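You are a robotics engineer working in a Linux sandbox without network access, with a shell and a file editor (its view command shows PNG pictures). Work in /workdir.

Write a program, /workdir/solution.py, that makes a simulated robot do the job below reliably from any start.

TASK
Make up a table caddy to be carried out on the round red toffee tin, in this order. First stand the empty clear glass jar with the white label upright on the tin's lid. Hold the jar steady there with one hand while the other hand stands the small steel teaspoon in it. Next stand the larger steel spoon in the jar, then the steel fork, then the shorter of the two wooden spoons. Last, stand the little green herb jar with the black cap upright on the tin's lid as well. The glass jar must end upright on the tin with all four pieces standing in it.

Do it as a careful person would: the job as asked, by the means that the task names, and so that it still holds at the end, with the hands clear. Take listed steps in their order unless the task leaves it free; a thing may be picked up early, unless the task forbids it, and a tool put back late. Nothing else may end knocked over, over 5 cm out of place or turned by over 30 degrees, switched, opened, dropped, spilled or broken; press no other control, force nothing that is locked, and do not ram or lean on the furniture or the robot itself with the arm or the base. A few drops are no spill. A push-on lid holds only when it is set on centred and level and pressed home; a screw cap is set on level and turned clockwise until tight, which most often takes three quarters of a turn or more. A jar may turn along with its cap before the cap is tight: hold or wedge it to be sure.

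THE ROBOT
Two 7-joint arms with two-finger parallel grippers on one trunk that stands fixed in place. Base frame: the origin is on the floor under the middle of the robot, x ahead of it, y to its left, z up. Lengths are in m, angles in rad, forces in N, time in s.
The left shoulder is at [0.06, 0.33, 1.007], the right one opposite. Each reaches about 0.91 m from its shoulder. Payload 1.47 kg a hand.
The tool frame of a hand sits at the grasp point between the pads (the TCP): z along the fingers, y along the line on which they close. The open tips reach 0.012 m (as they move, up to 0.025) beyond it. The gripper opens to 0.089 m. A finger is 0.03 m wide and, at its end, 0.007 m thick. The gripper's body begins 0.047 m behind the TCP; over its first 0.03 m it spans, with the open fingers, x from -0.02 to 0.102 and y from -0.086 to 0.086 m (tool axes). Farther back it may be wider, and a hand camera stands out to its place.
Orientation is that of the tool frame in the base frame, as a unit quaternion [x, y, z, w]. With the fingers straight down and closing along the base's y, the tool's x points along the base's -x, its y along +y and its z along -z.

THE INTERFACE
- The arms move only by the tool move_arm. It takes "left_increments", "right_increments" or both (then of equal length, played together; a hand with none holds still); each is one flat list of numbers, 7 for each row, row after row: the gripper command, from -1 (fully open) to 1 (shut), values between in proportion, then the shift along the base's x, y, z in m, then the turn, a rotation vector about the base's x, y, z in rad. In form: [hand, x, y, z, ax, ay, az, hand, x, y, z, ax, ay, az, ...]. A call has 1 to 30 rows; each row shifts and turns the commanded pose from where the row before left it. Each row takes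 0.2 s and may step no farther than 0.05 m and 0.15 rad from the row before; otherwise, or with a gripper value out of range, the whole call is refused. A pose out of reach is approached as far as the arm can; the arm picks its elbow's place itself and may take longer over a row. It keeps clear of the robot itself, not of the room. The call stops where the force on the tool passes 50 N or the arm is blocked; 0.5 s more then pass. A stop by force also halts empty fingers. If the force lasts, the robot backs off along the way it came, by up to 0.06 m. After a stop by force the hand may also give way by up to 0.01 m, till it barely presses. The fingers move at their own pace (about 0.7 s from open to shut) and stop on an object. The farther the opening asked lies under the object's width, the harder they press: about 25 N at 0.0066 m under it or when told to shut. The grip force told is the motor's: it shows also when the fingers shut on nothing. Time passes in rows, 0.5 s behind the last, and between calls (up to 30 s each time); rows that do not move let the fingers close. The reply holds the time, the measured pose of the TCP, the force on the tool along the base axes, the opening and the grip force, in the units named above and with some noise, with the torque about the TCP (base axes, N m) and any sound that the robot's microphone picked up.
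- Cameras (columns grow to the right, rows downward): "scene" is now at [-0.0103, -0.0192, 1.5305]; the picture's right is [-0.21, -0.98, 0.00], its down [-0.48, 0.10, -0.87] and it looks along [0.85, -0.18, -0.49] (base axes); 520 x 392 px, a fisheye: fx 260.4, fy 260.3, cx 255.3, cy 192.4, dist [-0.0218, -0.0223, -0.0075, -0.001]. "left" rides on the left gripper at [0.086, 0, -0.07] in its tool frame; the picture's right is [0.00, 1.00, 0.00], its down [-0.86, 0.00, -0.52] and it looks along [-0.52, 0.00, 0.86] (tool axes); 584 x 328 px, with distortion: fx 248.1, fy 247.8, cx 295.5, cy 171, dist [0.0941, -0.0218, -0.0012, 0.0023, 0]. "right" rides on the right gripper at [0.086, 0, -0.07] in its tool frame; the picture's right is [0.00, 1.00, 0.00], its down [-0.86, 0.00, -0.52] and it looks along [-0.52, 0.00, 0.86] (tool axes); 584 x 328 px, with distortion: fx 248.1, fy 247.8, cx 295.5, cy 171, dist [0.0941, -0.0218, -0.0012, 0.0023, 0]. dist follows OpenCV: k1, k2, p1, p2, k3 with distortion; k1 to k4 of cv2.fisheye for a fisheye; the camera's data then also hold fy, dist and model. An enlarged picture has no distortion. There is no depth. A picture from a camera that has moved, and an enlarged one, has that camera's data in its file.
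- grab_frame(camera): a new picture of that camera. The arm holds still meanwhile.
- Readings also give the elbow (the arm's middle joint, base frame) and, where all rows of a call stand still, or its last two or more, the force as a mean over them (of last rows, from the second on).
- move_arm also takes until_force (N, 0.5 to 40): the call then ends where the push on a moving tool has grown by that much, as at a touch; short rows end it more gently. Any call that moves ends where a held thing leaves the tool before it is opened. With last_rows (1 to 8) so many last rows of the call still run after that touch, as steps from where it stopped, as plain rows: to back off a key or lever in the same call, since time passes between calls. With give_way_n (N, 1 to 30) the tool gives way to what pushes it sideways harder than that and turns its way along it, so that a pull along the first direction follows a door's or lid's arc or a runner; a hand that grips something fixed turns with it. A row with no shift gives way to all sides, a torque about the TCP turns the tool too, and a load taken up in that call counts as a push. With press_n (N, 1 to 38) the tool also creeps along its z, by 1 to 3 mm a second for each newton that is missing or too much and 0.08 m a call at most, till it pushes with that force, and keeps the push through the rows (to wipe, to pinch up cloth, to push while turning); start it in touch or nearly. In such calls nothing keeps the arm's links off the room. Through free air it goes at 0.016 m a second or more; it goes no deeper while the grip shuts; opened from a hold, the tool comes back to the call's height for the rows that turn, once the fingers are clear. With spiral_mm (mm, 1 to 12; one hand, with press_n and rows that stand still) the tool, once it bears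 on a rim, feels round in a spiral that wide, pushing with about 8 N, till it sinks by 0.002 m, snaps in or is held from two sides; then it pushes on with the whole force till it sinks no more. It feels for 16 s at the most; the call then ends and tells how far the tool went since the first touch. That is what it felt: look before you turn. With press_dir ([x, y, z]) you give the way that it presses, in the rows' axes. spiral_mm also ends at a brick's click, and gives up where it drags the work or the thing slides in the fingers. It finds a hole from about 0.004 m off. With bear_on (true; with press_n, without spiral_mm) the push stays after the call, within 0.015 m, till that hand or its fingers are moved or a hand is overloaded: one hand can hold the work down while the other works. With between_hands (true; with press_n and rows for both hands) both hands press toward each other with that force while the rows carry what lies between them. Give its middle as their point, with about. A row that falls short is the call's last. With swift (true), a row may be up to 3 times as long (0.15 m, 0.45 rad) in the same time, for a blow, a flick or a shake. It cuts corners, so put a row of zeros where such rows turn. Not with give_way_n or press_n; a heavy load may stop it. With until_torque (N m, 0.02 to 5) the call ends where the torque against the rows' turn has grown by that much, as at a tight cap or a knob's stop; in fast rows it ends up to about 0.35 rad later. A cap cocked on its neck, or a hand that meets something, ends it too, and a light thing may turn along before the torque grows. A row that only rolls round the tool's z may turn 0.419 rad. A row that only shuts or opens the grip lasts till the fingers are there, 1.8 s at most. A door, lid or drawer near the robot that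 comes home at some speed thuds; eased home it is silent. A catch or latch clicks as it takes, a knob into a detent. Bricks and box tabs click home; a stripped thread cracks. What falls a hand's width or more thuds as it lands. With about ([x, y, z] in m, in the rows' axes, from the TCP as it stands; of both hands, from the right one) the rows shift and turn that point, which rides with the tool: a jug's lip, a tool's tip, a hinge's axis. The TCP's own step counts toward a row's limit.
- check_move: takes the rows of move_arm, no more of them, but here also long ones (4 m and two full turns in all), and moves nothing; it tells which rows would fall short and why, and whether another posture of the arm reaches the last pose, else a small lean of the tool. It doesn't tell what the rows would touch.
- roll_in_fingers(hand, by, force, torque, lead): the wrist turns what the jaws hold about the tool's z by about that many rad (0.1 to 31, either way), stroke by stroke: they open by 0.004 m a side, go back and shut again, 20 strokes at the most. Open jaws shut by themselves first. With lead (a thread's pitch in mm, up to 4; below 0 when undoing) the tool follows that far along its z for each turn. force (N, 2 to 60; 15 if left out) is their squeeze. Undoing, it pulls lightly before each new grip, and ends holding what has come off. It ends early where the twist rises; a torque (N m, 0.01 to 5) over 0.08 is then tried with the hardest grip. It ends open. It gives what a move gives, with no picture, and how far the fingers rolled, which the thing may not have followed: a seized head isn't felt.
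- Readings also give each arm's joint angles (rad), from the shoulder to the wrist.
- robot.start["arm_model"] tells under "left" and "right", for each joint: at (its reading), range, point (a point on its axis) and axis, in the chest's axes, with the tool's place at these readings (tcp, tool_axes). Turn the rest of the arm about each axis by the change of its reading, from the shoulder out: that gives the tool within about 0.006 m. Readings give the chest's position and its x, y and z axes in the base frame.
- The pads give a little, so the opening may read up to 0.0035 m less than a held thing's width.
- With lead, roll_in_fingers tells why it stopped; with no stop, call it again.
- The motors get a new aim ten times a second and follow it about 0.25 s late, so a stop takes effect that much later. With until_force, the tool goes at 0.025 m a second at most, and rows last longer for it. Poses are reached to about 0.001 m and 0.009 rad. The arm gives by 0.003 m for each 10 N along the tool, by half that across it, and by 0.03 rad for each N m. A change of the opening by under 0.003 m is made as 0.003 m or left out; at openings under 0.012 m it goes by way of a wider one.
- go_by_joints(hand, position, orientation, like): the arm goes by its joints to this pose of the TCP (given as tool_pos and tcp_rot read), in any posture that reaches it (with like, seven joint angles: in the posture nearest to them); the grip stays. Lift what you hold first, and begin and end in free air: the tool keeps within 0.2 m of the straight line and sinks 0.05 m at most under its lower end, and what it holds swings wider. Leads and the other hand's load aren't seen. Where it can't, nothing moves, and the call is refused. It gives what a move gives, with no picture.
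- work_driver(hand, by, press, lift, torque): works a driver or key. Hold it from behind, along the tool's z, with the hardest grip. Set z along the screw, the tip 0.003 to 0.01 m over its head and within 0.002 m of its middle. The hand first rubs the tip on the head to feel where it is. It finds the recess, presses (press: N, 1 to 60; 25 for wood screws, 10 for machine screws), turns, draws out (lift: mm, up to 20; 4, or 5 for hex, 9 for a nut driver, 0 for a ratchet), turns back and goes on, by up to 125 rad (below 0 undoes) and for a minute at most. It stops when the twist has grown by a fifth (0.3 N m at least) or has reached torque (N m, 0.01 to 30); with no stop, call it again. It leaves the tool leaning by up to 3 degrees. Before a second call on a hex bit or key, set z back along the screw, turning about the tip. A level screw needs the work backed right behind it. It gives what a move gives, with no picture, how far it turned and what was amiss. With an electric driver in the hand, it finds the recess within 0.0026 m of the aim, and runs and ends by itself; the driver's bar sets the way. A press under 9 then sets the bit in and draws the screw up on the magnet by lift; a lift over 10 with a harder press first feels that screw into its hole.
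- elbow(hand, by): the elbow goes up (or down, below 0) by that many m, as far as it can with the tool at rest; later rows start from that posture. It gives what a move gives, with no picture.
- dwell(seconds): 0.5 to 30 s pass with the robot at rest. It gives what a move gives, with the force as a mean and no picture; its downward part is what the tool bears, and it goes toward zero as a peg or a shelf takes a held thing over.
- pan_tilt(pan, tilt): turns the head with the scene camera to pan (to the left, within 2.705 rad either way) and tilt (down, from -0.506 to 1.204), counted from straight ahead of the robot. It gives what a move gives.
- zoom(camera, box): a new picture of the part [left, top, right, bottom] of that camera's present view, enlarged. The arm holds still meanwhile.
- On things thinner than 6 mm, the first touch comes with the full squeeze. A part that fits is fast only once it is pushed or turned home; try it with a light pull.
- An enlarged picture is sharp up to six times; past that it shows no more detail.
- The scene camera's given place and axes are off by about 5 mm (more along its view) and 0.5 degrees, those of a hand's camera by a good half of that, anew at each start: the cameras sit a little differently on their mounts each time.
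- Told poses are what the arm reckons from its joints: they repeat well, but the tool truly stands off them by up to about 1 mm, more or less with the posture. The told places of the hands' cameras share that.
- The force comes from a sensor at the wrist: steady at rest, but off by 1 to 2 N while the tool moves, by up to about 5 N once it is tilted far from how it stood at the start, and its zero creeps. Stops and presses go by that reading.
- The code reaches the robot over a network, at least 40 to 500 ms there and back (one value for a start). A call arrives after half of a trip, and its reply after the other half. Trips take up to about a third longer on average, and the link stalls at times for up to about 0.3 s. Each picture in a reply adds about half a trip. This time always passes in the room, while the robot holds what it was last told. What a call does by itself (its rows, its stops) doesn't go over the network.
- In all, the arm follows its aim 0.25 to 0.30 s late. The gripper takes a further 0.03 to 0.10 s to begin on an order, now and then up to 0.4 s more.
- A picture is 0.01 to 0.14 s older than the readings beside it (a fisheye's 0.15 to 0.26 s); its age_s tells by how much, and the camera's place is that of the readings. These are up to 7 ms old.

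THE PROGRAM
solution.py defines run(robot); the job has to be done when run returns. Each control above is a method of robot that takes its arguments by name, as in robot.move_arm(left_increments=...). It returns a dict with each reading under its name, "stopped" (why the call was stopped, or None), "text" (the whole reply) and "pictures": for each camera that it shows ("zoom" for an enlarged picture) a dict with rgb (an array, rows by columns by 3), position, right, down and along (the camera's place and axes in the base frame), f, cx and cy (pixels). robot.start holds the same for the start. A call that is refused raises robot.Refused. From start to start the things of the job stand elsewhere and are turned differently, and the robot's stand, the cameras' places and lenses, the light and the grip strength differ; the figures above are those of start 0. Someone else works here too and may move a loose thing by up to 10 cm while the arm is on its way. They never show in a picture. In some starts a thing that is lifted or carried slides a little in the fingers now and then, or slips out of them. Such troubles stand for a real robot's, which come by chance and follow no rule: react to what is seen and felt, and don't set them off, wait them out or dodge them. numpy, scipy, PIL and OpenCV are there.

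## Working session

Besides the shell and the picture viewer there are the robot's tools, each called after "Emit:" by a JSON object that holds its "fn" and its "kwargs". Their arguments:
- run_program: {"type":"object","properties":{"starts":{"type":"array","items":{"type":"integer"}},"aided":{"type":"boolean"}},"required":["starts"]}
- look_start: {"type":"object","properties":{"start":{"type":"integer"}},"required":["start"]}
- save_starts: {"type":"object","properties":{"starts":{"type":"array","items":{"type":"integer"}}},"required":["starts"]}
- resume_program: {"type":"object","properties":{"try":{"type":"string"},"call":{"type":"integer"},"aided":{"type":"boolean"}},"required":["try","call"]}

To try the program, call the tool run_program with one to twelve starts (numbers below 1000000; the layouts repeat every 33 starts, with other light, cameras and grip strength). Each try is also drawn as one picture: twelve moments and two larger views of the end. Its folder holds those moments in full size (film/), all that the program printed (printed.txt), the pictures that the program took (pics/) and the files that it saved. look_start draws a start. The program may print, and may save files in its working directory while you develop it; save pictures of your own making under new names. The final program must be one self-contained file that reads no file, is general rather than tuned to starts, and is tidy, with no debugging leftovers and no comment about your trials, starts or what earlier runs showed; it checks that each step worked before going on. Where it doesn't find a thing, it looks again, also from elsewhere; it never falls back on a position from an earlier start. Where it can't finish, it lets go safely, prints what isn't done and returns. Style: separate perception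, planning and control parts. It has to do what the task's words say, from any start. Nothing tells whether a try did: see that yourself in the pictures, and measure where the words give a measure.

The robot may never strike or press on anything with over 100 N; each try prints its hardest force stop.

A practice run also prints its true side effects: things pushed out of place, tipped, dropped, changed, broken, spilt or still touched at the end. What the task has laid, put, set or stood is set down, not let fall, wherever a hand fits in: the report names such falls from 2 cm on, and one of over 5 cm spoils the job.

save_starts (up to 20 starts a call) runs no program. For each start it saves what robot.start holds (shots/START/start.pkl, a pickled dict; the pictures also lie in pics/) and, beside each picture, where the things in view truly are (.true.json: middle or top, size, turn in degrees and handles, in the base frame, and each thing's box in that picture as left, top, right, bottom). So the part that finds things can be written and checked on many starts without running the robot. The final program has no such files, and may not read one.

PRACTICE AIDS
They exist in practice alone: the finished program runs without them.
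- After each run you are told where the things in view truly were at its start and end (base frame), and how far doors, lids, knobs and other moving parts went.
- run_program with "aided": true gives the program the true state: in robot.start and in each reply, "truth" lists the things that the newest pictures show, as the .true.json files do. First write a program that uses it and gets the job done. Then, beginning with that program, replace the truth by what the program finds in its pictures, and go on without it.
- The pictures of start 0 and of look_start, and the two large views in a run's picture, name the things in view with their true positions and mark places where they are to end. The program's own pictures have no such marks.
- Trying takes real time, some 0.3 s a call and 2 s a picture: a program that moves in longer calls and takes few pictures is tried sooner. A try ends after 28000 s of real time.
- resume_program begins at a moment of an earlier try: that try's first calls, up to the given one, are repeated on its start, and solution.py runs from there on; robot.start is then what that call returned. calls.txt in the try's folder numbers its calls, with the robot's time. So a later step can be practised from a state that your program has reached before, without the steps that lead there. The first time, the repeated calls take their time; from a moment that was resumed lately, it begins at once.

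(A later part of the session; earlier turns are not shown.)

```bash
cd /workdir; cat src/b_see.py
```

```text
# ======================================================================================
# Perception: pictures and their layers
# ======================================================================================


def smooth(image, sigma):
    return cv2.GaussianBlur(image, (0, 0), sigma)


def ramp(values, low, high):
    return np.clip((values - low) / (high - low), 0.0, 1.0)


class View:
    """An enlarged, and so undistorted, picture with its camera."""

    def __init__(self, picture):
        self.place = np.array(picture["position"], float)
        self.axes = Rotation.from_matrix([picture["right"], picture["down"], picture["along"]]).as_matrix()
        self.focal, self.centre = picture["f"], np.array([picture["cx"], picture["cy"]], np.float32)
        self.scale = self.focal / (self.place[2] - WORKTOP)       # about so many pixels to a metre
        self.rgb = np.ascontiguousarray(picture["rgb"], np.uint8)
        self.colour = np.log(smooth(self.rgb.astype(np.float32), 0.7) + 8)
        pixels = self.colour[::4, ::4].reshape(-1, 3)
        lit = pixels[pixels.mean(1) > np.median(pixels.mean(1))]
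        self.white = np.median(lit[np.ptp(lit, axis=1) <= np.median(np.ptp(lit, axis=1))], axis=0)
        self.colour -= self.white
        self.box = self.earlier = None      # of a view from the head: its part of the whole, and one to compare with
        self.visible = np.ones(self.rgb.shape[:2], np.float32)
        self.drawings, self.layers = {}, {}

    def to_camera(self, points):
        return ((points - self.place) @ self.axes.T).astype(np.float32)

    def project(self, points):
        seen = self.to_camera(points)
        return seen[..., :2] * (self.focal / np.maximum(seen[..., 2:], 0.01)) + self.centre

    def shows(self, point, margin=0.0):
        half = np.array(self.visible.shape[::-1]) / 2
        return bool(np.all(np.abs(self.project(point) - half) < half + margin * self.scale))

    def without(self, *hulls):
        """The same view, with what lies within the outline of each set of points left out of account."""
        view = copy(self)
        view.visible, view.layers = self.visible.copy(), {}
        for hull in hulls:
            if self.to_camera(hull)[:, 2].min() > 0.01:
                outline = cv2.convexHull(np.round(self.project(hull)).astype(np.int32))
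                cv2.fillConvexPoly(view.visible, outline, 0.0)
                cv2.polylines(view.visible, [outline], True, 0.0, 5)
        return view

    def drawn(self, draw):
        """What a function draws from the picture."""
        if draw not in self.drawings:
            self.drawings[draw] = draw(self)
        return self.drawings[draw]

    def layer(self, draw, blur):
        """The same where it is visible, blurred by a length, with the visibility as a last channel."""
        if (draw, blur) not in self.layers:
            layer = np.dstack([self.drawn(draw), np.ones_like(self.visible)]).astype(np.float32)
            self.layers[draw, blur] = smooth(layer * self.visible[..., None], max(blur * self.scale, 0.3))
        return self.layers[draw, blur]


def structure(view):
    """The direction of edges as a doubled angle, in which a step up counts like a step down, and their strength."""
    across, down = (cv2.Scharr(view.colour, -1, *order) / 32 for order in ((1, 0), (0, 1)))
    parts = down ** 2 - across ** 2, -2 * across * down, down ** 2 + across ** 2
    return smooth(np.dstack([part.mean(2) for part in parts]), 0.8)


def edges(view, least=0.06):
    tensor = view.drawn(structure)
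    return tensor[..., :2] / (tensor[..., 2:] + least ** 2)


def faint_edges(view):
    return edges(view, 0.025)


def busy(view):
    strength = view.drawn(structure)[..., 2]
    return strength / (strength + 0.1 ** 2)


def red(view):
    r, g, b = cv2.split(view.colour)
    return ramp(r - np.maximum(g, b), 0.1, 1.0) * ramp(g - b, 0.6, 0.3)


def green(view):
    r, g, b = cv2.split(view.colour)
    return ramp(g - b, 0.15, 0.45) * ramp(g - r, -0.2, -0.05)


def tan(view):
    r, g, b = cv2.split(view.colour)
    return ramp(r - b, 0.15, 0.45) * ramp(r - g, 0.6, 0.45) * ramp(r - g, 0.02, 0.1)


def coloured(view):
    return ramp(np.ptp(view.colour, axis=2), 0.15, 0.45)


def dark(view):
    return ramp(view.colour.max(2), -0.4, -0.9)


def tinted(view):
    """Glass gives what lies behind it a slight cast of green."""
    tint = smooth(view.colour @ np.float32([-0.35, 1.0, -0.65]), 1.5)
    return ramp(tint, -0.03, 0.07) * (1 - view.drawn(coloured))


def surface(view):
    """The picture without the things that are narrower than two fingers."""
    window = min(int(0.03 * view.scale), 60) * 2 + 1
    return np.log(cv2.medianBlur(view.rgb, window).astype(np.float32) + 8) - view.white


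def odd(view):
    """How far a pixel's colour is from that of the surface round it."""
    change = view.colour - view.drawn(surface)
    return ramp(np.abs(change).max(2) + np.ptp(change, axis=2), 0.12, 0.6)


def off_worktop(view):
    """The worktop is light and grey, unlike the hob and what stands at the back."""
    base = view.drawn(surface)
    return np.maximum(ramp(np.ptp(base, axis=2), 0.15, 0.35), ramp(base.mean(2), -0.7, -1.0))


def changed(view):
    """Where the picture differs from the earlier one by more than grain and soft shadows."""
    now, then = (np.log(smooth(each.rgb.astype(np.float32), 1.0) + 25) for each in (view, view.earlier))
    change = now - then
    change -= np.median(change[::4, ::4], axis=(0, 1))
    return ramp(np.abs(change).max(2), 0.06, 0.2)


def cluttered(view):
    """Where the head sees something other than worktop, and has done so from the start."""
    if view.earlier is None:
        return np.zeros_like(view.visible)
    return view.drawn(off_worktop) * ramp(smooth(view.drawn(changed), 0.004 * view.scale), 0.25, 0.1)


# ======================================================================================
# Perception: how the things look
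# ======================================================================================


def resampled(line, count, measure=None):
    """Points at even steps along a line, by its own length or by that of its picture."""
    run = np.r_[0.0, np.cumsum(np.linalg.norm(np.diff(line if measure is None else measure, axis=0), axis=1))]
    return np.column_stack([np.interp(np.linspace(0.0, run[-1], count), run, part) for part in line.T])


def segments(*lines):
    """The steps of lines, each as its two ends."""
    return np.concatenate([np.stack([line[:-1], line[1:]], 1) for line in lines])


@lru_cache(maxsize=None)
def cutlery_parts(kind, count):
    def lines(spans, points, share=1.0, margin=0.0):
        along = np.array([np.linspace(*span, count // points) for span in spans])
        half, height = kind.profile(along)
        return segments(*(line for side in (-1, 1) for line in
                          np.stack([kind.length / 2 - along, side * (share * half + margin), height], -1)))

    end = kind.length
    head, handle = ([(0.0, kind.neck)], [(kind.neck, end)])[::-1 if kind.wooden else 1]
    return {"handle": lines(handle, 4, 0.4), "handle edge": lines(handle, 4), "by the handle": lines(handle, 5, 1, 0.007),
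            "head": lines(head, 5, 0.6), "head edge": lines(head, 4), "by the head": lines(head, 5, 1, 0.006),
            "ends": lines([(0.002, 0.016), (end - 0.016, end - 0.002)], 10, 0.6),
            "beyond": lines([(-0.02, -0.005), (end + 0.005, end + 0.02)], 10),
            "body": lines([(0.0, end)], 4, 0.4), "round": lines([(0.0, end)], 4, 1, 0.016)}


@lru_cache(maxsize=None)
def vessel_parts(shape, count):
    def ring(height, share):
        return segments(shape.wall(height, np.linspace(0.0, 2 * np.pi, count)) * [share, share, 1.0])

    return {"rim": ring(shape.height, 0.99), "band": ring(shape.height, 0.9), "band edge": ring(shape.height, 0.79),
            "top": ring(shape.height, 0.66), "foot": ring(0.003, 0.95)}


def parts_of(view, thing, count):
    """The lines, on and round a thing, along which it is looked for, with about so many steps round it."""
    if isinstance(thing, Piece):
        return {name: thing.to_base(part) for name, part in cutlery_parts(thing.kind, count).items()}
    wall = thing.hull(48)
    pixels = view.project(wall)
    corners = cv2.convexHull(pixels, returnPoints=False)[:, 0]
    corners = np.r_[corners, corners[0]]
    outline = resampled(wall[corners], count, pixels[corners])
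    outward = np.cross(np.gradient(outline, axis=0), outline - view.place)
    outward /= np.maximum(np.linalg.norm(outward, axis=1, keepdims=True), 1e-12)
    axis = thing.on_axis(np.linspace(0.05, 0.6, 5) * thing.shape.height)
    beside = np.cross(thing.axes[:, 2], axis[2] - view.place)
    beside *= thing.shape.radius / max(np.linalg.norm(beside), 1e-9)
    return {**{name: thing.to_base(part) for name, part in vessel_parts(thing.shape, count).items()},
            **{name: segments(outline + out * outward)
               for name, out in (("inside", -0.007), ("outline", 0.0), ("just outside", 0.003), ("outside", 0.008))},
            "body": segments(*(axis + share * beside for share in (-0.75, -0.25, 0.25, 0.75)))}


# A cue is a part, a layer, a weight, and the layer's level there that speaks neither for nor against the thing.
SPOON_CUES = (("handle edge", faint_edges, 8, 0.49), ("handle", faint_edges, 3, 0.48),
              ("head edge", faint_edges, 6, 0.44), ("head", faint_edges, -7, 0.3), ("head", busy, 14, 0.54),
              ("ends", busy, 10, 0.47), ("ends", odd, 4, 0.55), ("beyond", busy, -11, 0.2),
              ("round", edges, -8, 0.04), ("round", busy, -9, 0.13))
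CUES = {
    TIN: (("band", red, 12, 0.5), ("top", red, -6, 0.3), ("band edge", edges, 4, 0.3), ("outline", edges, 4, 0.3)),
    GLASS: (("outline", faint_edges, 12, 0.4), ("just outside", faint_edges, -8, 0.1), ("rim", faint_edges, 7, 0.3),
            ("foot", faint_edges, 3, 0.1), ("inside", tinted, 4, 0.5), ("outside", tinted, -4, 0.4)),
    HERB: (("body", green, 8, 0.3), ("outside", green, -10, 0.1), ("top", dark, 4, 0.7), ("top", green, -4, 0.1),
           ("outline", edges, 8, 0.3), ("just outside", edges, -4, 0.1), ("rim", edges, 3, 0.2)),
    SALT: (("body", tan, 8, 0.5), ("outside", tan, -8, 0.2), ("top", tan, -6, 0.2), ("outline", edges, 10, 0.3),
           ("rim", edges, 6, 0.4)),
    TEASPOON: SPOON_CUES,
    SPOON: SPOON_CUES,
    FORK: (("handle edge", faint_edges, 3, 0.54), ("handle", faint_edges, 5, 0.55), ("handle", coloured, 6, 0.16),
           ("head edge", faint_edges, 8, 0.58), ("head", faint_edges, 4, 0.5), ("ends", faint_edges, 9, 0.47),
           ("ends", busy, 3, 0.45), ("ends", odd, 3, 0.46), ("beyond", busy, -4, 0.22), ("round", edges, -5, 0.04),
           ("round", busy, -5, 0.11)),
    WOODEN_SPOON: (("handle edge", edges, 4, 0.3), ("head edge", edges, 4, 0.3), ("head", tan, 6, 0.5),
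                   ("handle", tan, 6, 0.5), ("by the handle", tan, -6, 0.2), ("by the head", tan, -6, 0.2))}
LYING_CUES = (("body", cluttered, -25, 0.0),)

# ======================================================================================
# Perception: finding the things
# ======================================================================================


def sampled(view, layer, points):
    """A layer's values at rows of points."""
    pixels = view.project(points)
    return cv2.remap(view.layer(layer, 0.001), pixels[..., 0], pixels[..., 1], cv2.INTER_LINEAR)[..., 0]


def means_along(view, steps, layer, shifts, blur):
    """A layer's mean along the steps of a line (for edges: of those that run its way), and how much
    of the line is visible, for each shift of it."""
    ends, moves = view.to_camera(steps), (shifts @ view.axes.T).astype(np.float32)
    points = ends.mean(1)
    zoom = np.float32(view.focal) / np.maximum(points[:, 2] + moves[:, 2:], 0.01)
    columns, rows = ((points[:, i] + moves[:, i:i + 1]) * zoom + view.centre[i] for i in (0, 1))
    samples = cv2.remap(view.layer(layer, blur), columns, rows, cv2.INTER_LINEAR)
    factors = np.zeros((*samples.shape[1:], 2), np.float32)
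    factors[:, 0, 0] = factors[:, -1, 1] = 1.0
    if samples.shape[2] == 3:
        run = np.diff(ends[..., :2] / np.maximum(ends[..., 2:], 0.01), axis=1)[:, 0]
        angle = 2 * np.arctan2(run[:, 1], run[:, 0])
        factors[:, 0, 0], factors[:, 1, 0] = np.cos(angle), np.sin(angle)
    return (samples.reshape(len(shifts), -1) @ factors.reshape(-1, 2)).T / len(steps)


def ratings(view, things, shifts, blur, count):
    """How much the picture speaks for each thing at each shift of it. What is hidden counts for nothing."""
    table = np.zeros((len(things), len(shifts)))
    for row, thing in zip(table, things):
        parts = parts_of(view, thing, count)
        for part, layer, weight, level in CUES[thing.what] + (LYING_CUES if thing.fallen else ()):
            mean, visible = means_along(view, parts[part], layer, shifts, blur)
            row += weight * (mean - level * visible)
    return table


@lru_cache(maxsize=None)
def level_grid(reach, step):
    offsets = np.arange(-round(reach / step), round(reach / step) + 1) * step
    return np.array([(x, y, 0.0) for x in offsets for y in offsets])


class Fit(NamedTuple):
    rating: float
    thing: object


def best_of(fits):
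    return max(fits, key=lambda fit: fit.rating, default=Fit(-np.inf, None))


def best_in(table, things, shifts):
    which, shift = np.unravel_index(table.argmax(), table.shape)
    return Fit(float(table[which, shift]), shifted(things[which], shifts[shift]))


def refined(view, thing, reach=0.008, turning=True):
    """The best fit near a thing's place and yaw."""
    turns = np.linspace(-1.0, 1.0, 7) if thing.period and turning else np.zeros(1)
    swing = 0.1 if isinstance(thing, Piece) else 0.25
    for step, blur, share in ((0.002, 0.0012, 1.0), (0.001, 0.0006, 0.4), (0.0004, 0.0006, 0.15)):
        turned, shifts = [replace(thing, yaw=thing.yaw + turn) for turn in swing * share * turns], level_grid(reach, step)
        fit = best_in(ratings(view, turned, shifts, blur, 120), turned, shifts)
        thing, reach = fit.thing, 2 * step
    return fit


def telling(views, point, margin):
    """The views to judge a place by: the head's, and of the hands' the one from most nearly over it."""
    views = [view for view in views if view.shows(point, margin)]
    from_hands = sorted((view for view in views if view.box is None), key=lambda view: apart(view.place, point))
    return [view for view in views if view.box is not None] + from_hands[:1]


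def confirmed(views, thing):
    """A thing's rating summed over the views, each of which may be off by a little, at its place in the best one."""
    fits = [refined(view, thing) for view in telling(views, thing.spot, 0.05)]
    return Fit(sum(fit.rating for fit in fits), best_of(fits).thing or thing)


def peaks(table, things, shifts, count):
    """The best few fits of a table of turns by shifts, each better than its neighbours there."""
    side = round(len(shifts) ** 0.5)
    cube = table.reshape(-1, side, side)
    which, shift = np.nonzero((cube == maximum_filter(cube, (3, 5, 5), mode=("wrap", "nearest", "nearest"))).reshape(table.shape))
    return [Fit(float(table[which[i], shift[i]]), shifted(things[which[i]], shifts[shift[i]]))
            for i in np.argsort(-table[which, shift])[:count]]


def sightings(views, example, anchors):
    """The best fits of a thing, turned any way, in the squares round the anchors."""
    step, count = (0.1, 12) if isinstance(example, Piece) else (0.26, 4)
    shifts, rough = level_grid(0.06, 0.006), []
    for anchor in anchors:
        things = [replace(example, spot=anchor, yaw=yaw) for yaw in np.arange(0.0, max(example.period - step / 2, 0.01), step)]
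        tables = [ratings(view, things, shifts, 0.002, 30) for view in telling(views, anchor, 0.03)]
        if tables:
            side = round(len(shifts) ** 0.5)
            lenient = [maximum_filter(table.reshape(-1, side, side), (1, 3, 3)).reshape(table.shape) for table in tables]
            rough += peaks(0.7 * sum(lenient) + 0.3 * sum(tables), things, shifts, count // 2)
    return [confirmed(views, fit.thing) for fit in sorted(rough, key=lambda fit: -fit.rating)[:count]]


def squares(xs, ys):
    return [np.array([x, y, WORKTOP]) for x in xs for y in ys]


FRONT = squares((0.38, 0.5, 0.62), np.arange(-0.36, 0.4, 0.12))
ANYWHERE = squares((0.38, 0.5, 0.62, 0.74), np.arange(-0.48, 0.5, 0.12))
LEAST_RATING = {TIN: 4.0, SALT: 4.2, HERB: 5.5, GLASS: 3.0, TEASPOON: 6.0, SPOON: 9.0, FORK: 9.0, WOODEN_SPOON: 6.0}


def inner_points(thing):
    if isinstance(thing, Piece):
        return thing.spine(np.linspace(0.05, 0.95, 30) * thing.kind.length)
    return thing.on_axis(np.linspace(0.1, 0.9, 5) * thing.shape.height)


def clashes(thing, others):
    """Whether a thing would have to be where another one is."""
    return any(np.mean(clearances(inner_points(thing), posts_of(other)) < 0.002) > 0.15 for other in others)


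def hulls(things):
    """The outlines of the things; a lying piece in short lengths, since it is not convex."""
    return [part for thing in things for part in
            (thing.hull(24).reshape(2, 6, 4, 3).swapaxes(0, 1).reshape(6, 8, 3) if isinstance(thing, Piece) else [thing.hull(24)])]


def level_with(others, spot):
    """What stands lower than a spot neither hides it nor is in the way."""
    return [thing for thing in others if thing.spot[2] >= spot[2]]


def leaving_out(views, others, spot):
    return [view.without(*hulls(level_with(others, spot))) for view in views]


def search(views, example, anchors, others):
    """The best fit of a thing apart from the others."""
    fits = sightings(leaving_out(views, others, anchors[0]), example, anchors)
    return best_of(fit for fit in fits if not clashes(fit.thing, level_with(others, anchors[0])))


def on_lid(others):
    """The square of the tin's lid, if the tin is among these things."""
    return [[at_height(thing.spot, LID)] for thing in others if thing.what is TIN]


def find_vessel(views, shape, others, fallen=False):
    """A vessel on the worktop or the lid, or None. It is taken to be upright unless it may have fallen."""
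    places = [(False, FRONT if shape is HERB else ANYWHERE)] + [(True, ANYWHERE)] * fallen
    if shape in (GLASS, HERB):
        places += [(lying, lid) for lying, _ in places for lid in on_lid(others)]
    fit = best_of(search(views, Vessel(shape, np.zeros(3), 0.0, lying), anchors, others) for lying, anchors in places)
    return fit.thing if fit.rating >= LEAST_RATING[shape] else None


def find_pieces(views, areas, others):
    """Each kind of piece within its areas. The clearest piece is taken first and left out of the
    pictures, so that no piece passes for two."""
    def look_for(kind):
        return best_of(search(views, Piece(kind, np.zeros(3), 0.0), anchors, [*others, *found.values()])
                       for anchors in areas[kind])

    found = {}
    fits = {kind: look_for(kind) for kind in areas}
    while fits:
        kind = max(fits, key=lambda kind: fits[kind].rating)
        rating, piece = fits.pop(kind)
        if rating >= LEAST_RATING[kind] and clashes(piece, found.values()):
            fits[kind] = look_for(kind)
        elif rating >= LEAST_RATING[kind]:
            found[kind] = piece
    return list(found.values())


def has_moved(view, thing):
    """Whether a vessel, which may be partly hidden, shows more clearly somewhere near than where it was."""
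    nearby = best_of(sightings([view], thing, [thing.spot + corner for corner in level_grid(0.06, 0.06)[::2]]))
    return nearby.rating > max(refined(view, thing, 0.004).rating + 0.5, 1.0) and not agree(nearby.thing, thing, 0.008)


# ======================================================================================
# Perception: a piece in the fingers or in the jar
# ======================================================================================


def change_ratings(view, kind, spines):
    """How well what has changed in the picture matches a piece, for each of some middle lines (foot first)."""
    def level(points):
        return sampled(view, changed, points).mean(1)

    shares = np.linspace(0.03, 0.97, 24)
    knots = np.linspace(0.0, 1.0, spines.shape[1])
    line = np.array([np.interp(shares, knots, row) for row in np.eye(len(knots))]).T @ spines
    upward = (spines[:, -1:] - spines[:, :1]) / kind.length
    aside = np.cross(upward, line - view.place)
    aside *= (kind.profile(shares * kind.length)[0][:, None] + 0.007) / np.linalg.norm(aside, axis=2, keepdims=True)
    end = upward * np.array([0.003, 0.006, 0.009, 0.012])[:, None]
    return (level(line) - (level(line + aside) + level(line - aside)) / 2
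            + 0.3 * (level(spines[:, :1] + end) - level(spines[:, :1] - end)))


def fit_held(view, poses, kind, spine):
    """A piece's middle line in the tool frame, from a picture's change between two poses of the hand.
    It may have slid along itself, and swung about the pinch in the jaws' plane and across it."""
    pinch = np.array([np.interp(0.0, spine[:, 0], part) for part in spine.T])
    upward = (spine[-1] - spine[0]) / kind.length
    best = np.zeros(3)
    for reach, counts in (((0.036, 1.5, 0.36), (13, 61, 15)), ((0.006, 0.06, 0.06), (9, 9, 9))):
        tries = best + np.array(list(product(*(np.linspace(-far, far, count) for far, count in zip(reach, counts)))))
        turns = Rotation.from_euler("zy", tries[:, :0:-1]).as_matrix()
        spines = pinch + (spine - pinch + tries[:, :1, None] * upward) @ turns.swapaxes(1, 2)
        table = np.mean([change_ratings(view, kind, pose.to_base(spines)) for pose in poses], axis=0)
        choice = np.argmax(table - np.abs(tries) @ [1.0, 0.05, 0.1])
        best = tries[choice]
    return Fit(float(table[choice]), spines[choice])


def newly_in_jar(view, kind, glass):
    """How much the picture's change looks like a piece that leans from the jar's floor out of its mouth."""
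    offsets = level_grid(0.03, 0.006)
    offsets = offsets[np.linalg.norm(offsets, axis=1) < 0.034]
    feet, mouths = (np.array(ends) for ends in zip(*product(glass.on_axis(0.005) + offsets, glass.on_axis(GLASS.height) + offsets)))
    upward = (mouths - feet) / np.linalg.norm(mouths - feet, axis=1, keepdims=True)
    return float(change_ratings(view, kind, np.stack([feet, feet + kind.length * upward], 1)).max())
```

```bash
cd /workdir; cat src/b_see2.py src/c_plan.py
```

```text
# ======================================================================================
# Perception: the cameras
# ======================================================================================


def finger_lines(gap):
    """The outlines of the two finger tips as the hand's camera sees them, in the tool frame."""
    half, tip = gap / 2 + 0.0012, finger_reach(gap)
    line = np.array([(-0.015, half, tip - 0.034), (-0.015, half, tip - 0.0005), (0.015, half, tip - 0.0005),
                     (0.015, half + 0.007, tip), (0.015, half + 0.007, tip - 0.014), (0.015, half + 0.008, tip - 0.028)])
    return [resampled(line * [1, side, 1], 34) for side in (-1, 1)]


def finger_outlines(gap):
    """Points that enclose each finger with its links, in the tool frame."""
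    half, tip = gap / 2, finger_reach(gap)
    return [np.array([(x, side * (half + out), tip - back) for x in (-0.015, 0.015)
                      for out, back in ((0.0, 0.0), (0.008, 0.0), (0.0, 0.06), (0.03, 0.04))]) for side in (-1, 1)]


class HandCamera:
    """It sits a little off its told place; where it sees its own open fingers tells how far."""
    WHOLE, MIDDLE = [0, 0, 584, 328], [146, 82, 438, 246]
    OFFSETS = np.array(list(product(np.arange(-18, 19) * 0.0006, repeat=3)))

    def __init__(self):
        self.evidence = -20.0 * (self.OFFSETS ** 2).sum(1)

    def view(self, picture, point, axes, gap):
        view = View(picture)
        steps = point + segments(*finger_lines(gap)) @ axes.T
        if gap > FULL_OPENING - 0.002 and view.shows(steps[0, 0]):
            self.evidence += np.concatenate([means_along(view, steps, faint_edges, -part @ axes.T, 0.0006)[0]
                                             for part in np.array_split(self.OFFSETS, 4)])
        view.place = view.place + axes @ self.OFFSETS[self.evidence.argmax()]
        return view.without(*(point + outline @ axes.T for outline in finger_outlines(gap)))


class Sight:
    """Takes the pictures, and keeps those of the present round."""
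    SCANNED = np.array([(0.56, -0.15, WORKTOP + 0.03), (0.5, 0.25, WORKTOP)])

    def __init__(self, link):
        self.link = link
        self.cameras = {"left": HandCamera(), "right": HandCamera()}
        self.whole = self.head_error = None
        self.first_views = [None] * len(self.SCANNED)
        self.head_views, self.hand_views = [], []

    def turn_head(self):
        self.link.call("pan_tilt", pan=0.0, tilt=0.8)
        self.whole = self.link.call("grab_frame", camera="scene")["pictures"]["scene"]

    def zoom(self, camera, box):
        return self.link.call("zoom", camera=camera, box=[int(side) for side in box])["pictures"]["zoom"]

    def close_up(self, point, half, earlier=None):
        """The head's view of a square round a point, to be compared with an earlier one if that is of the same place."""
        whole = self.whole
        seen = np.array([whole["right"], whole["down"], whole["along"]]) @ (point - whole["position"])
        aside, distance = max(np.hypot(*seen[:2]), 1e-9), np.linalg.norm(seen)
        pixel = [whole["cx"], whole["cy"]] + whole["f"] * np.arcsin(aside / distance) * seen[:2] / aside
        box = np.tile(pixel, 2) + whole["f"] * half / distance * np.array([-1, -1, 1, 1])
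        same = earlier is not None and np.abs(box - earlier.box).max() < 8
        box = earlier.box if same else np.clip(box, 0, whole["rgb"].shape[1::-1] * 2)
        view = View(self.zoom("scene", box))
        view.box, view.earlier = box, earlier if same else view
        if self.head_error is not None:
            view.axes = view.axes @ self.head_error.T
        return view

    def align_head(self, as_seen, truly):
        """The head's camera is a little off its told axes; a point that a hand has seen too tells how far."""
        rays = [(point - self.whole["position"]) / np.linalg.norm(point - self.whole["position"]) for point in (as_seen, truly)]
        self.head_error = Rotation.from_rotvec(np.cross(*rays)).as_matrix()

    def scan(self):
        """Begin a round with new views of the worktop from the head."""
        self.head_views = [self.close_up(point, 0.27, first) for point, first in zip(self.SCANNED, self.first_views)]
        self.first_views = [view.earlier for view in self.head_views]
        self.hand_views = []

    def hand_view(self, arm, box=HandCamera.WHOLE):
        picture = self.zoom(arm.side, box)
        return self.cameras[arm.side].view(picture, arm.reading("tool_pos"), arm.measured_axes, arm.gap)

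    def look_with(self, arm):
        self.hand_views.append(self.hand_view(arm))

    def vessel(self, shape, others, fallen=False):
        """Clear glass is too faint against the kitchen for the head to find it."""
        views = self.hand_views if shape is GLASS else self.head_views + self.hand_views
        return find_vessel(views, shape, others, fallen)

    def pieces(self, wanted, last, vessels, anywhere):
        """New sightings, borne out by a hand's camera, of the wanted piece and of those that are not
        where they last lay (None if they were never seen)."""
        views, stayed, areas = self.head_views + self.hand_views, [], {}
        for kind, piece in last.items():
            if kind is wanted and anywhere:
                areas[kind] = [ANYWHERE, *on_lid(vessels)]
            elif piece is None:
                areas[kind] = [FRONT]
            elif kind is not wanted and confirmed(leaving_out(views, vessels, piece.spot), piece).rating > 4.0:
                stayed.append(piece)
            else:
                areas[kind] = [list(at_height(piece.spot, WORKTOP) + level_grid(0.11, 0.11)), *on_lid(vessels)]
        return [piece for piece in find_pieces(views, areas, vessels + stayed)
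                if confirmed(leaving_out(self.hand_views, vessels, piece.spot), piece).rating > 1.5]

    def close_look(self, arm, thing, others, from_above=False):
        """The thing as the hand's camera sees it close to where it was, or None. Only a look from above tells a vessel's yaw."""
        view = self.hand_view(arm, HandCamera.MIDDLE if from_above and thing.what is GLASS else HandCamera.WHOLE)
        if isinstance(thing, Piece):
            view, = leaving_out([view], others, thing.spot)
        fit = refined(view, thing, 0.03 if thing.what is TIN else 0.02, from_above or isinstance(thing, Piece))
        return fit.thing if fit.rating > 1.0 and agree(fit.thing, thing, 0.03 if thing.what is TIN else 0.017) else None

    def open_worktop(self, things):
        """A test for whether the head sees bare worktop, or one of the things, at and a little in front of some points."""
        views = [view.without(*hulls(things)) for view in self.head_views]

        def is_free(points):
            points = np.concatenate([points, points - [0.035, 0.0, 0.0]])[None]
            return all(sampled(view, off_worktop, points).max() < 0.5 for view in views)

        return is_free

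# ======================================================================================
# Planning
# ======================================================================================

FULL_OPENING = 0.089
PINCH_OPENING = 0.030
ROW_STEP, ROW_TURN = 0.035, 0.125
LOOK_DOWN = 0.545         # the lean at which a hand's camera looks straight down
CAMERA = np.array([0.086, 0.0, -0.07])
STAND_LEAN = deg(76)      # a pinched piece then hangs 14 degrees off the vertical
PALM = -0.046             # the hand's body begins here, along the tool's z
TRAVEL = WORKTOP + 0.205  # at this height the hand passes over all that stands on the worktop
CARRY_GAP = 0.04          # a jar is carried this far over what it crosses, as it may slide in the fingers
SAFE_GAP = 0.012          # more room than this round the hand counts for nothing


def finger_reach(opening):
    """How far the finger tips stand beyond the TCP."""
    return float(np.interp(opening, [0.0, 0.035, 0.06, FULL_OPENING], [0.025, 0.025, 0.0215, 0.012]))


@lru_cache(maxsize=None)
def hand_points(opening):
    """Points on the outside of the hand and wrist, in the tool frame."""
    half, tip = opening / 2, finger_reach(opening)
    joint = np.array([half + 0.018, tip - 0.041])
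    knuckle = np.array([np.interp(opening, [0.0, 0.023, FULL_OPENING], [0.056, 0.066, 0.088]),
                        np.interp(opening, [0.0, 0.023, FULL_OPENING], [-0.040, -0.045, -0.068])])
    points = []
    for side in (-1, 1):
        for x in (-0.015, 0.0, 0.015):
            points += [(x, side * (half + out), tip - back)
                       for out, back in ((0.0, 0.0), (0.007, 0.0), (0.012, 0.014), (0.012, 0.028), (0.018, 0.041))]
        for x, share in product((-0.007, 0.007), (0.25, 0.5, 0.75, 1.0)):
            y, z = joint + share * (knuckle - joint)
            points.append((x, side * y, z))
        for z, depth in ((-0.047, 0.020), (-0.07, 0.025), (-0.095, 0.030), (-0.13, 0.037)):
            points += [(side * depth, y, z) for y in np.linspace(-0.052, 0.052, 5)]
        points += [(x, side * 0.015, z) for x, z in ((0.068, -0.064), (0.094, -0.048), (0.108, -0.072), (0.083, -0.090),
                                                     (0.06, -0.12), (-0.052, -0.09), (-0.052, -0.13))]
    for z, angle in product((-0.16, -0.2, -0.25, -0.29), np.arange(8) * np.pi / 4):
        points.append((0.046 * np.cos(angle), 0.046 * np.sin(angle), z))
    return np.array(points)


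def steps_along(route, step=ROW_STEP, turn=ROW_TURN):
    """The poses, one for each row, that lead from the route's first pose through the others."""
    poses = []
    for a, b in zip(route, route[1:]):
        rows = max(np.linalg.norm(b.point - a.point) / step, np.hypot(b.azimuth - a.azimuth, b.lean - a.lean) / turn)
        count = int(np.ceil(rows))
        poses += [Pose(a.point + t * (b.point - a.point), a.azimuth + t * (b.azimuth - a.azimuth),
                       a.lean + t * (b.lean - a.lean)) for t in np.arange(1, count + 1) / max(count, 1)]
    return poses or route[-1:]


def route_room(route, opening, posts, load=()):
    """The least room that the hand and its load (points of the tool frame) have along a route."""
    local = np.vstack([hand_points(opening), np.reshape(load, (-1, 3))])
    return room_round([pose.to_base(local) for pose in [route[0]] + steps_along(route, 0.02)], posts)


class Chain:
    """The arm's joints. The robot follows rows by the least joint motion, and so does this."""

    def __init__(self, start, side):
        model = start["arm_model"][side]
        origin, frame = np.array(start["chest position"]), np.array(start["chest axes"]).T
        self.zero, self.limits = np.array(model["at"]), np.array(model["range"])
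        self.pivots = np.array(model["point"]) @ frame.T + origin
        self.axes = np.array(model["axis"]) @ frame.T
        self.axes /= np.linalg.norm(self.axes, axis=1, keepdims=True)
        self.tcp = frame @ model["tcp"] + origin
        self.tool = Rotation.from_matrix(frame @ np.array(model["tool_axes"]).T).as_matrix()

    def forward(self, joints):
        """The TCP, the tool's axes and the Jacobian."""
        turned, shift, pivots, axes = np.eye(3), np.zeros(3), [], []
        turns = Rotation.from_rotvec(self.axes * (joints - self.zero)[:, None]).as_matrix()
        for pivot, axis, turn in zip(self.pivots, self.axes, turns):
            pivots.append(turned @ pivot + shift)
            axes.append(turned @ axis)
            shift = shift + turned @ (pivot - turn @ pivot)
            turned = turned @ turn
        tcp, axes = turned @ self.tcp + shift, np.array(axes)
        return tcp, turned @ self.tool, np.vstack([np.cross(axes, tcp - np.array(pivots)).T, axes.T])

    def solve(self, joints, pose, rounds=12):
        """The nearest joint angles that reach the pose, or None."""
        joints, wanted = np.array(joints, float), pose.axes
        for _ in range(rounds):
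            tcp, axes, jacobian = self.forward(joints)
            error = np.r_[pose.point - tcp, turn_between(axes, wanted)]
            if np.linalg.norm(error) < 5e-4:
                return joints
            for _ in range(2):
                change = jacobian.T @ np.linalg.solve(jacobian @ jacobian.T + 1e-5 * np.eye(6), error)
                at_stop = np.where(change > 0, joints >= self.limits[:, 1], joints <= self.limits[:, 0])
                if not at_stop.any():
                    break
                jacobian = jacobian * ~at_stop
            joints = np.clip(joints + change * min(1.0, 0.4 / np.abs(change).max()), *self.limits.T)
        return None

    def follow(self, joints, route):
        """The joint angles at the route's end, or None if it leads out of reach or spins a joint."""
        for pose in steps_along(route):
            before, joints = joints, self.solve(joints, pose)
            if joints is None or (np.abs(joints - before) > [1.0, 1.0, 1.0, 0.45, 0.45, 0.45, 0.45]).any():
                return None
        return joints


@dataclass(frozen=True, eq=False)
class Plan:
    """The way to a grip (high over it, hovering, the grip itself) and the way on with the load."""
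    reach: list
    carry: list
    merit: float = 0.0
    pinch: "Pinch" = None


def first_followable(arm, plans):
    """The best of the plans that the arm can follow from where it is."""
    for plan in sorted(plans, key=lambda plan: -plan.merit):
        if arm.chain.follow(arm.joints, [arm.pose] + plan.reach + plan.carry) is not None:
            return plan
    return None


def windings(azimuth):
    azimuth = nearest_angle(azimuth, 0.0)
    return [a for a in (azimuth, azimuth - 2 * np.pi, azimuth + 2 * np.pi) if abs(a) < deg(197)]


def camera_over(point, height, azimuth=0.0):
    """The pose from which the hand's camera looks straight down on a point."""
    return Pose(np.zeros(3), azimuth, LOOK_DOWN).placing(CAMERA, point + height * UP)


def plan_look(arm, spot, height, posts):
    """The way to where the hand's camera looks down on a spot from that height, or higher if need be."""
    plans, azimuth = [], nearest_angle(0.0, arm.pose.azimuth)
    for rise in np.arange(0.0, 0.13, 0.02):
        pose = camera_over(at_height(spot, height + rise), 0.0, azimuth)
        for way in ([pose], [arm.pose.at(max(pose.point[2], arm.pose.point[2])), pose]):
            room = route_room([arm.pose, *way], FULL_OPENING, posts)
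            if room > 0.004:
                plans.append(Plan(way, [], min(room, 0.02) - 0.1 * rise - 0.001 * len(way)))
    return first_followable(arm, plans)


def contents_posts(glass, kinds):
    """The room that pieces may take up above the jar's mouth, whichever way they lean."""
    longest = max((kind.length for kind in kinds), default=0.0)
    return [post(glass.on_axis(0.88 * along - 0.02), 0.47 * along - 0.022, 0.025)
            for along in np.arange(longest, 0.14, -0.025)]


def glass_seat(tin):
    """The glass jar stands a little to the left and back, which leaves room for the herb jar."""
    return at_height(tin.spot + 0.028 * heading(deg(65)), LID)


def herb_seat(tin, glass, sign):
    """Across the lid from the glass jar, on the side of the arm that brings it if there is room."""
    seats = [at_height(tin.spot + out * heading(angle), LID) for out in (0.057, 0.066) for angle in deg(np.arange(0, 360, 5))]
    return max(seats, key=lambda seat: min(apart(seat, glass.spot), 0.08) - 0.5 * apart(seat, tin.spot)
               + 0.02 * (seat - tin.spot) @ heading(sign * deg(115)))


def roomiest_way(start, end, opening, posts, load):
    """A way between two poses, straight or round one corner, and the room that it has."""
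    line = end.point - start.point
    aside = np.cross(UP, line) / max(np.linalg.norm(line), 1e-6)
    best = [start, end], min(route_room([start, end], opening, posts, load), SAFE_GAP)
    for swerve, share in product((-0.04, 0.04, -0.08, 0.08), (0.3, 0.6)):
        if best[1] < SAFE_GAP:
            way = [start, replace(start, point=start.point + share * line + swerve * aside), end]
            room = min(route_room(way, opening, posts, load), SAFE_GAP)
            best = (way, room) if room > best[1] + 0.002 else best
    return best


def jar_opening(shape):
    return min(2 * shape.radius + 0.028, FULL_OPENING)


def jar_grips(jar):
    """Grips across the jar's body, with the way down to each. An upright jar is taken from the
    side, as low as the palm allows. A fallen one is taken from above, the camera toward its top."""
    shape, grips = jar.shape, []
    if jar.fallen:
        for azimuth, lean, share in product(windings(jar.yaw), deg([-20, -10, 0, 10]), (0.45, 0.55, 0.65, 0.72)):
            depth = max(shape.radius, finger_reach(2 * shape.radius) + 0.008)
            grips.append(Pose(at_height(jar.on_axis(share * shape.height), jar.spot[2] + depth + 0.006), azimuth, lean))
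    else:
        step = np.pi / 2 if shape.power > 2 else np.pi / 9
        azimuths = [a for a in nearest_angle(jar.yaw, 0.0, step) + step * np.arange(-6, 7) if abs(a) < deg(125)]
        for azimuth, lean in product(azimuths, deg([72, 62, 50, 36])):
            options = [Pose(jar.on_axis(height) - 0.007 * heading(azimuth), azimuth, lean)
                       for height in np.arange(0.47, 0.85, 0.03) * shape.height]
            grips += [grip for grip in options if grip.to_tool(jar.hull())[:, 2].min() > PALM][:1]
    top = jar.hull()[:, 2].max()
    return [[grip.at(max(top + 0.03, LID + 0.03)), grip] for grip in grips]


def over_seat(grip, jar, seat, azimuth):
    """The pose in which the gripped jar hangs upright, a little over the seat."""
    bearing = Pose(np.zeros(3), azimuth, grip.lean + (np.pi / 2 if jar.fallen else 0.0))
    return bearing.placing(grip.to_tool(jar.foot), seat + CARRY_GAP * UP)


def plan_jar(arm, jar, seat, bearings, posts, tried):
    """Grip a jar and carry it to over its seat, where the hand is to have one of the bearings.
    Grips like those that were tried count for less."""
    shape, opening, rated = jar.shape, jar_opening(jar.shape), []
    for reach in jar_grips(jar):
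        grip = reach[-1]
        room = route_room(reach, opening, posts)
        # What stands at the back of the worktop is not known, so the hand should hardly reach past the jar there.
        overhang = grip.to_base(hand_points(opening))[:, 0].max() - max(jar.hull()[:, 0].max(), seat[0] + 0.12)
        security = 0.0 if jar.fallen else 0.25 * (jar.spot[2] + 0.47 * shape.height - grip.point[2])
        poise = -0.02 * max(grip.lean + deg(10), 0.0) if jar.fallen else 0.004 * grip.lean
        swing = min(abs(grip.azimuth - bearing) for bearing in bearings)
        repeats = sum(abs(grip.azimuth - other.azimuth) < 0.1 for other in tried)
        if room > -0.002:
            rated.append((min(3 * room - 0.012, room, SAFE_GAP) - 0.3 * max(overhang, 0.0)
                          + security + poise - 0.003 * swing - 0.002 * repeats, reach))
    for _, (hover, grip) in sorted(rated, key=lambda entry: -entry[0]):
        plans, load = [], grip.to_tool(jar.hull())
        lifted = grip.moved((max(seat[2] - jar.spot[2], 0.0) + CARRY_GAP + 0.02 * jar.fallen) * UP)
        for bearing in bearings:
            over = over_seat(grip, jar, seat, bearing)
            near = over.moved(-0.03 * heading(bearing))
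            way, room = roomiest_way(lifted, near, 2 * shape.radius, posts, load)
            if room > 0.002:
                plans.append(Plan([hover.at(max(hover.point[2], TRAVEL)), hover, grip], [*way, over],
                                  room - 0.004 * abs(bearing - grip.azimuth)))
        plan = first_followable(arm, plans)
        if plan:
            return plan
    return None


def plan_steadying(arm, glass):
    """Come in level from the arm's own side and take the jar low, so that its mouth stays free."""
    plans = []
    azimuth = nearest_angle(glass.yaw, -arm.sign * deg(75), np.pi / 2)
    for lean in deg([85, 80]):
        grip = Pose(glass.spot + 0.047 * UP - 0.006 * heading(azimuth), azimuth, lean)
        back = grip.moved(-0.07 * heading(azimuth))
        plans.append(Plan([back.moved(0.08 * UP - 0.06 * heading(azimuth)), back, grip], [], lean))
    return first_followable(arm, plans)


@dataclass(frozen=True)
class Pinch:
    """How the finger tips meet a lying piece: where along it, how far the hand leans (which lifts
    its camera over a neighbour) and how far it is turned off the piece's line."""
    along: float
    lean: float = 0.0
    turn: float = 0.0

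    def pose(self, piece, near=None):
        """The hand's pose with the finger tips on the surface, wound like the azimuth given."""
        azimuth = piece.yaw + np.pi + self.turn
        bearing = Pose(np.zeros(3), azimuth if near is None else nearest_angle(azimuth, near), self.lean)
        tip = np.array([0.0, 0.0, finger_reach(0.0)])
        return bearing.placing(tip, at_height(piece.spine(self.along), piece.spot[2] + 0.015 * abs(np.sin(self.lean))))

    def reach(self, piece, near=None):
        grip = self.pose(piece, near)
        return [grip.at(max(grip.point[2] + 0.085, LID + 0.035)), grip]

    def held_spine(self, piece):
        """The piece's middle line in the tool frame, foot first."""
        return self.pose(piece).to_tool(piece.spine(np.linspace(0.0, piece.kind.length, 9)))


def hanging(spine, azimuth, foot):
    """The pose in which a piece (its spine given in the tool frame) hangs with its foot there."""
    upward = spine[-1] - spine[0]
    lean = np.clip(STAND_LEAN + np.arctan2(upward[2] - 0.01, upward[0]), deg(-15), deg(81))
    return Pose(np.zeros(3), azimuth, lean).placing(spine[0], foot)


def showing_poses(glass, azimuth, spine):
    """Two poses, beside the jar and over it, that show the piece to the head from two sides."""
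    over, side = glass.spot + (GLASS.height + 0.042) * UP, np.sign(azimuth)
    return [hanging(spine, azimuth + side * deg(42), over - 0.11 * heading(side * deg(80))), hanging(spine, azimuth, over)]


def entry_poses(glass, azimuth, spine, aside=0.0):
    """The way down into the jar. The foot goes down on the hand's side, so that the piece comes
    to lean away from the hand, clear of the next one."""
    axis = glass.spot + aside * heading(azimuth + np.pi / 2)
    return [hanging(spine, azimuth, axis - back * heading(azimuth) + height * UP)
            for back, height in ((0.004, GLASS.height + 0.022), (0.013, 0.06), (0.019, 0.0), (0.019, -0.025))]


def plan_piece(arm, piece, glass, posts, least_room, tried):
    """Pinch the handle from above, the camera on the side away from the foot, and turn the hand
    nearly level, so that the piece hangs foot down beside the jar. Pinches that were tried come last."""
    pinches = []
    for (rank, along), lean in product(enumerate(piece.kind.grips), (0.0, 0.15, 0.3)):
        pinch = Pinch(along, lean)
        room = route_room(pinch.reach(piece), PINCH_OPENING, posts)
        if room >= least_room:
            pinches.append((min(room, SAFE_GAP) - 0.003 * rank - 0.02 * lean - 0.002 * tried.count(pinch), pinch))
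    for _, pinch in sorted(pinches, key=lambda entry: -entry[0]):
        plans, spine = [], pinch.held_spine(piece)
        for azimuth, swing, early in product(windings(pinch.pose(piece).azimuth), deg([62, 72]), (0.0, 0.6, 1.0)):
            hover, grip = pinch.reach(piece, azimuth)
            high, (beside, over) = grip.at(TRAVEL), showing_poses(glass, -arm.sign * swing, spine)
            turned = Pose(at_height(high.point + min(early, 0.7) * (beside.point - high.point), high.point[2] + 0.02 * early),
                          azimuth + early * (beside.azimuth - azimuth), high.lean)
            carry = [high, turned, beside, over]
            room = min(route_room(carry[:-1], 0.01, posts, spine), route_room([arm.pose, high], PINCH_OPENING, posts))
            merit = min(room, SAFE_GAP) - 0.01 * swing - 0.003 * early - 0.0005 * abs(azimuth - beside.azimuth)
            plans.append(Plan([high, hover, grip], carry, merit, pinch))
        plan = first_followable(arm, plans)
        if plan:
            return plan
    return None


def plan_slide(arm, piece, posts, is_free):
    """Where there is no room for a pinch: press a finger tip on the piece and slide it into the open."""
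    kind = piece.kind
    spine = piece.spine(np.linspace(0.0, kind.length, 8))
    hands = [Pinch(kind.grips[0], lean).pose(piece).to_base(hand_points(PINCH_OPENING)) for lean in (0.0, 0.15)]
    shifts = []
    for distance, direction in product(np.arange(0.02, 0.17, 0.015), np.arange(24) * np.pi / 12):
        shift = distance * heading(piece.yaw + direction)
        swept = np.concatenate([spine + share * shift for share in np.linspace(0.0, 1.0, 9)[1:]])
        room = max(room_round(hand + shift, posts) for hand in hands)
        if room > 0.008 and is_free(swept) and room_round(swept, posts) > min(0.012, room_round(spine, posts) - 0.001):
            shifts.append((min(room, 0.025) - 0.12 * distance - 0.004 * abs(np.sin(direction)), shift))
    plans = []
    for merit, shift in sorted(shifts, key=lambda entry: -entry[0])[:4]:
        for share, turn in product((0.45, 0.55, 0.35), np.arange(8) * np.pi / 4):
            touch = Pinch(share * kind.length, turn=turn)
            for azimuth in windings(touch.pose(piece).azimuth):
                hover, press = touch.reach(piece, azimuth)
                press = press.moved(0.008 * UP)
                reach, carry = [hover.at(TRAVEL), hover, press], [press.moved(shift), hover.moved(shift)]
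                room = route_room(reach + carry, 0.0, posts)
                if room > 0.002:
                    plans.append(Plan(reach, carry, merit + min(room, SAFE_GAP) - 0.02 * abs(share - 0.45)
                                      - 0.001 * abs(azimuth) - 0.003 * abs(np.sin(2 * turn)), touch))
    return first_followable(arm, plans)


def plan_return(arm):
    """The way from free air to the rest pose: outward first, and round the wrist's dead centre."""
    pose, rest = arm.pose, arm.rest
    out = replace(pose, point=rest.point + [0.07, -arm.sign * 0.08, 0.03])
    halfway = replace(pose, point=(pose.point + out.point) / 2)
    ways = [[halfway, rest], [halfway, replace(out, lean=rest.lean), rest]]
    return next((way for way in ways if arm.chain.follow(arm.joints, [pose, *way]) is not None), [out])
```

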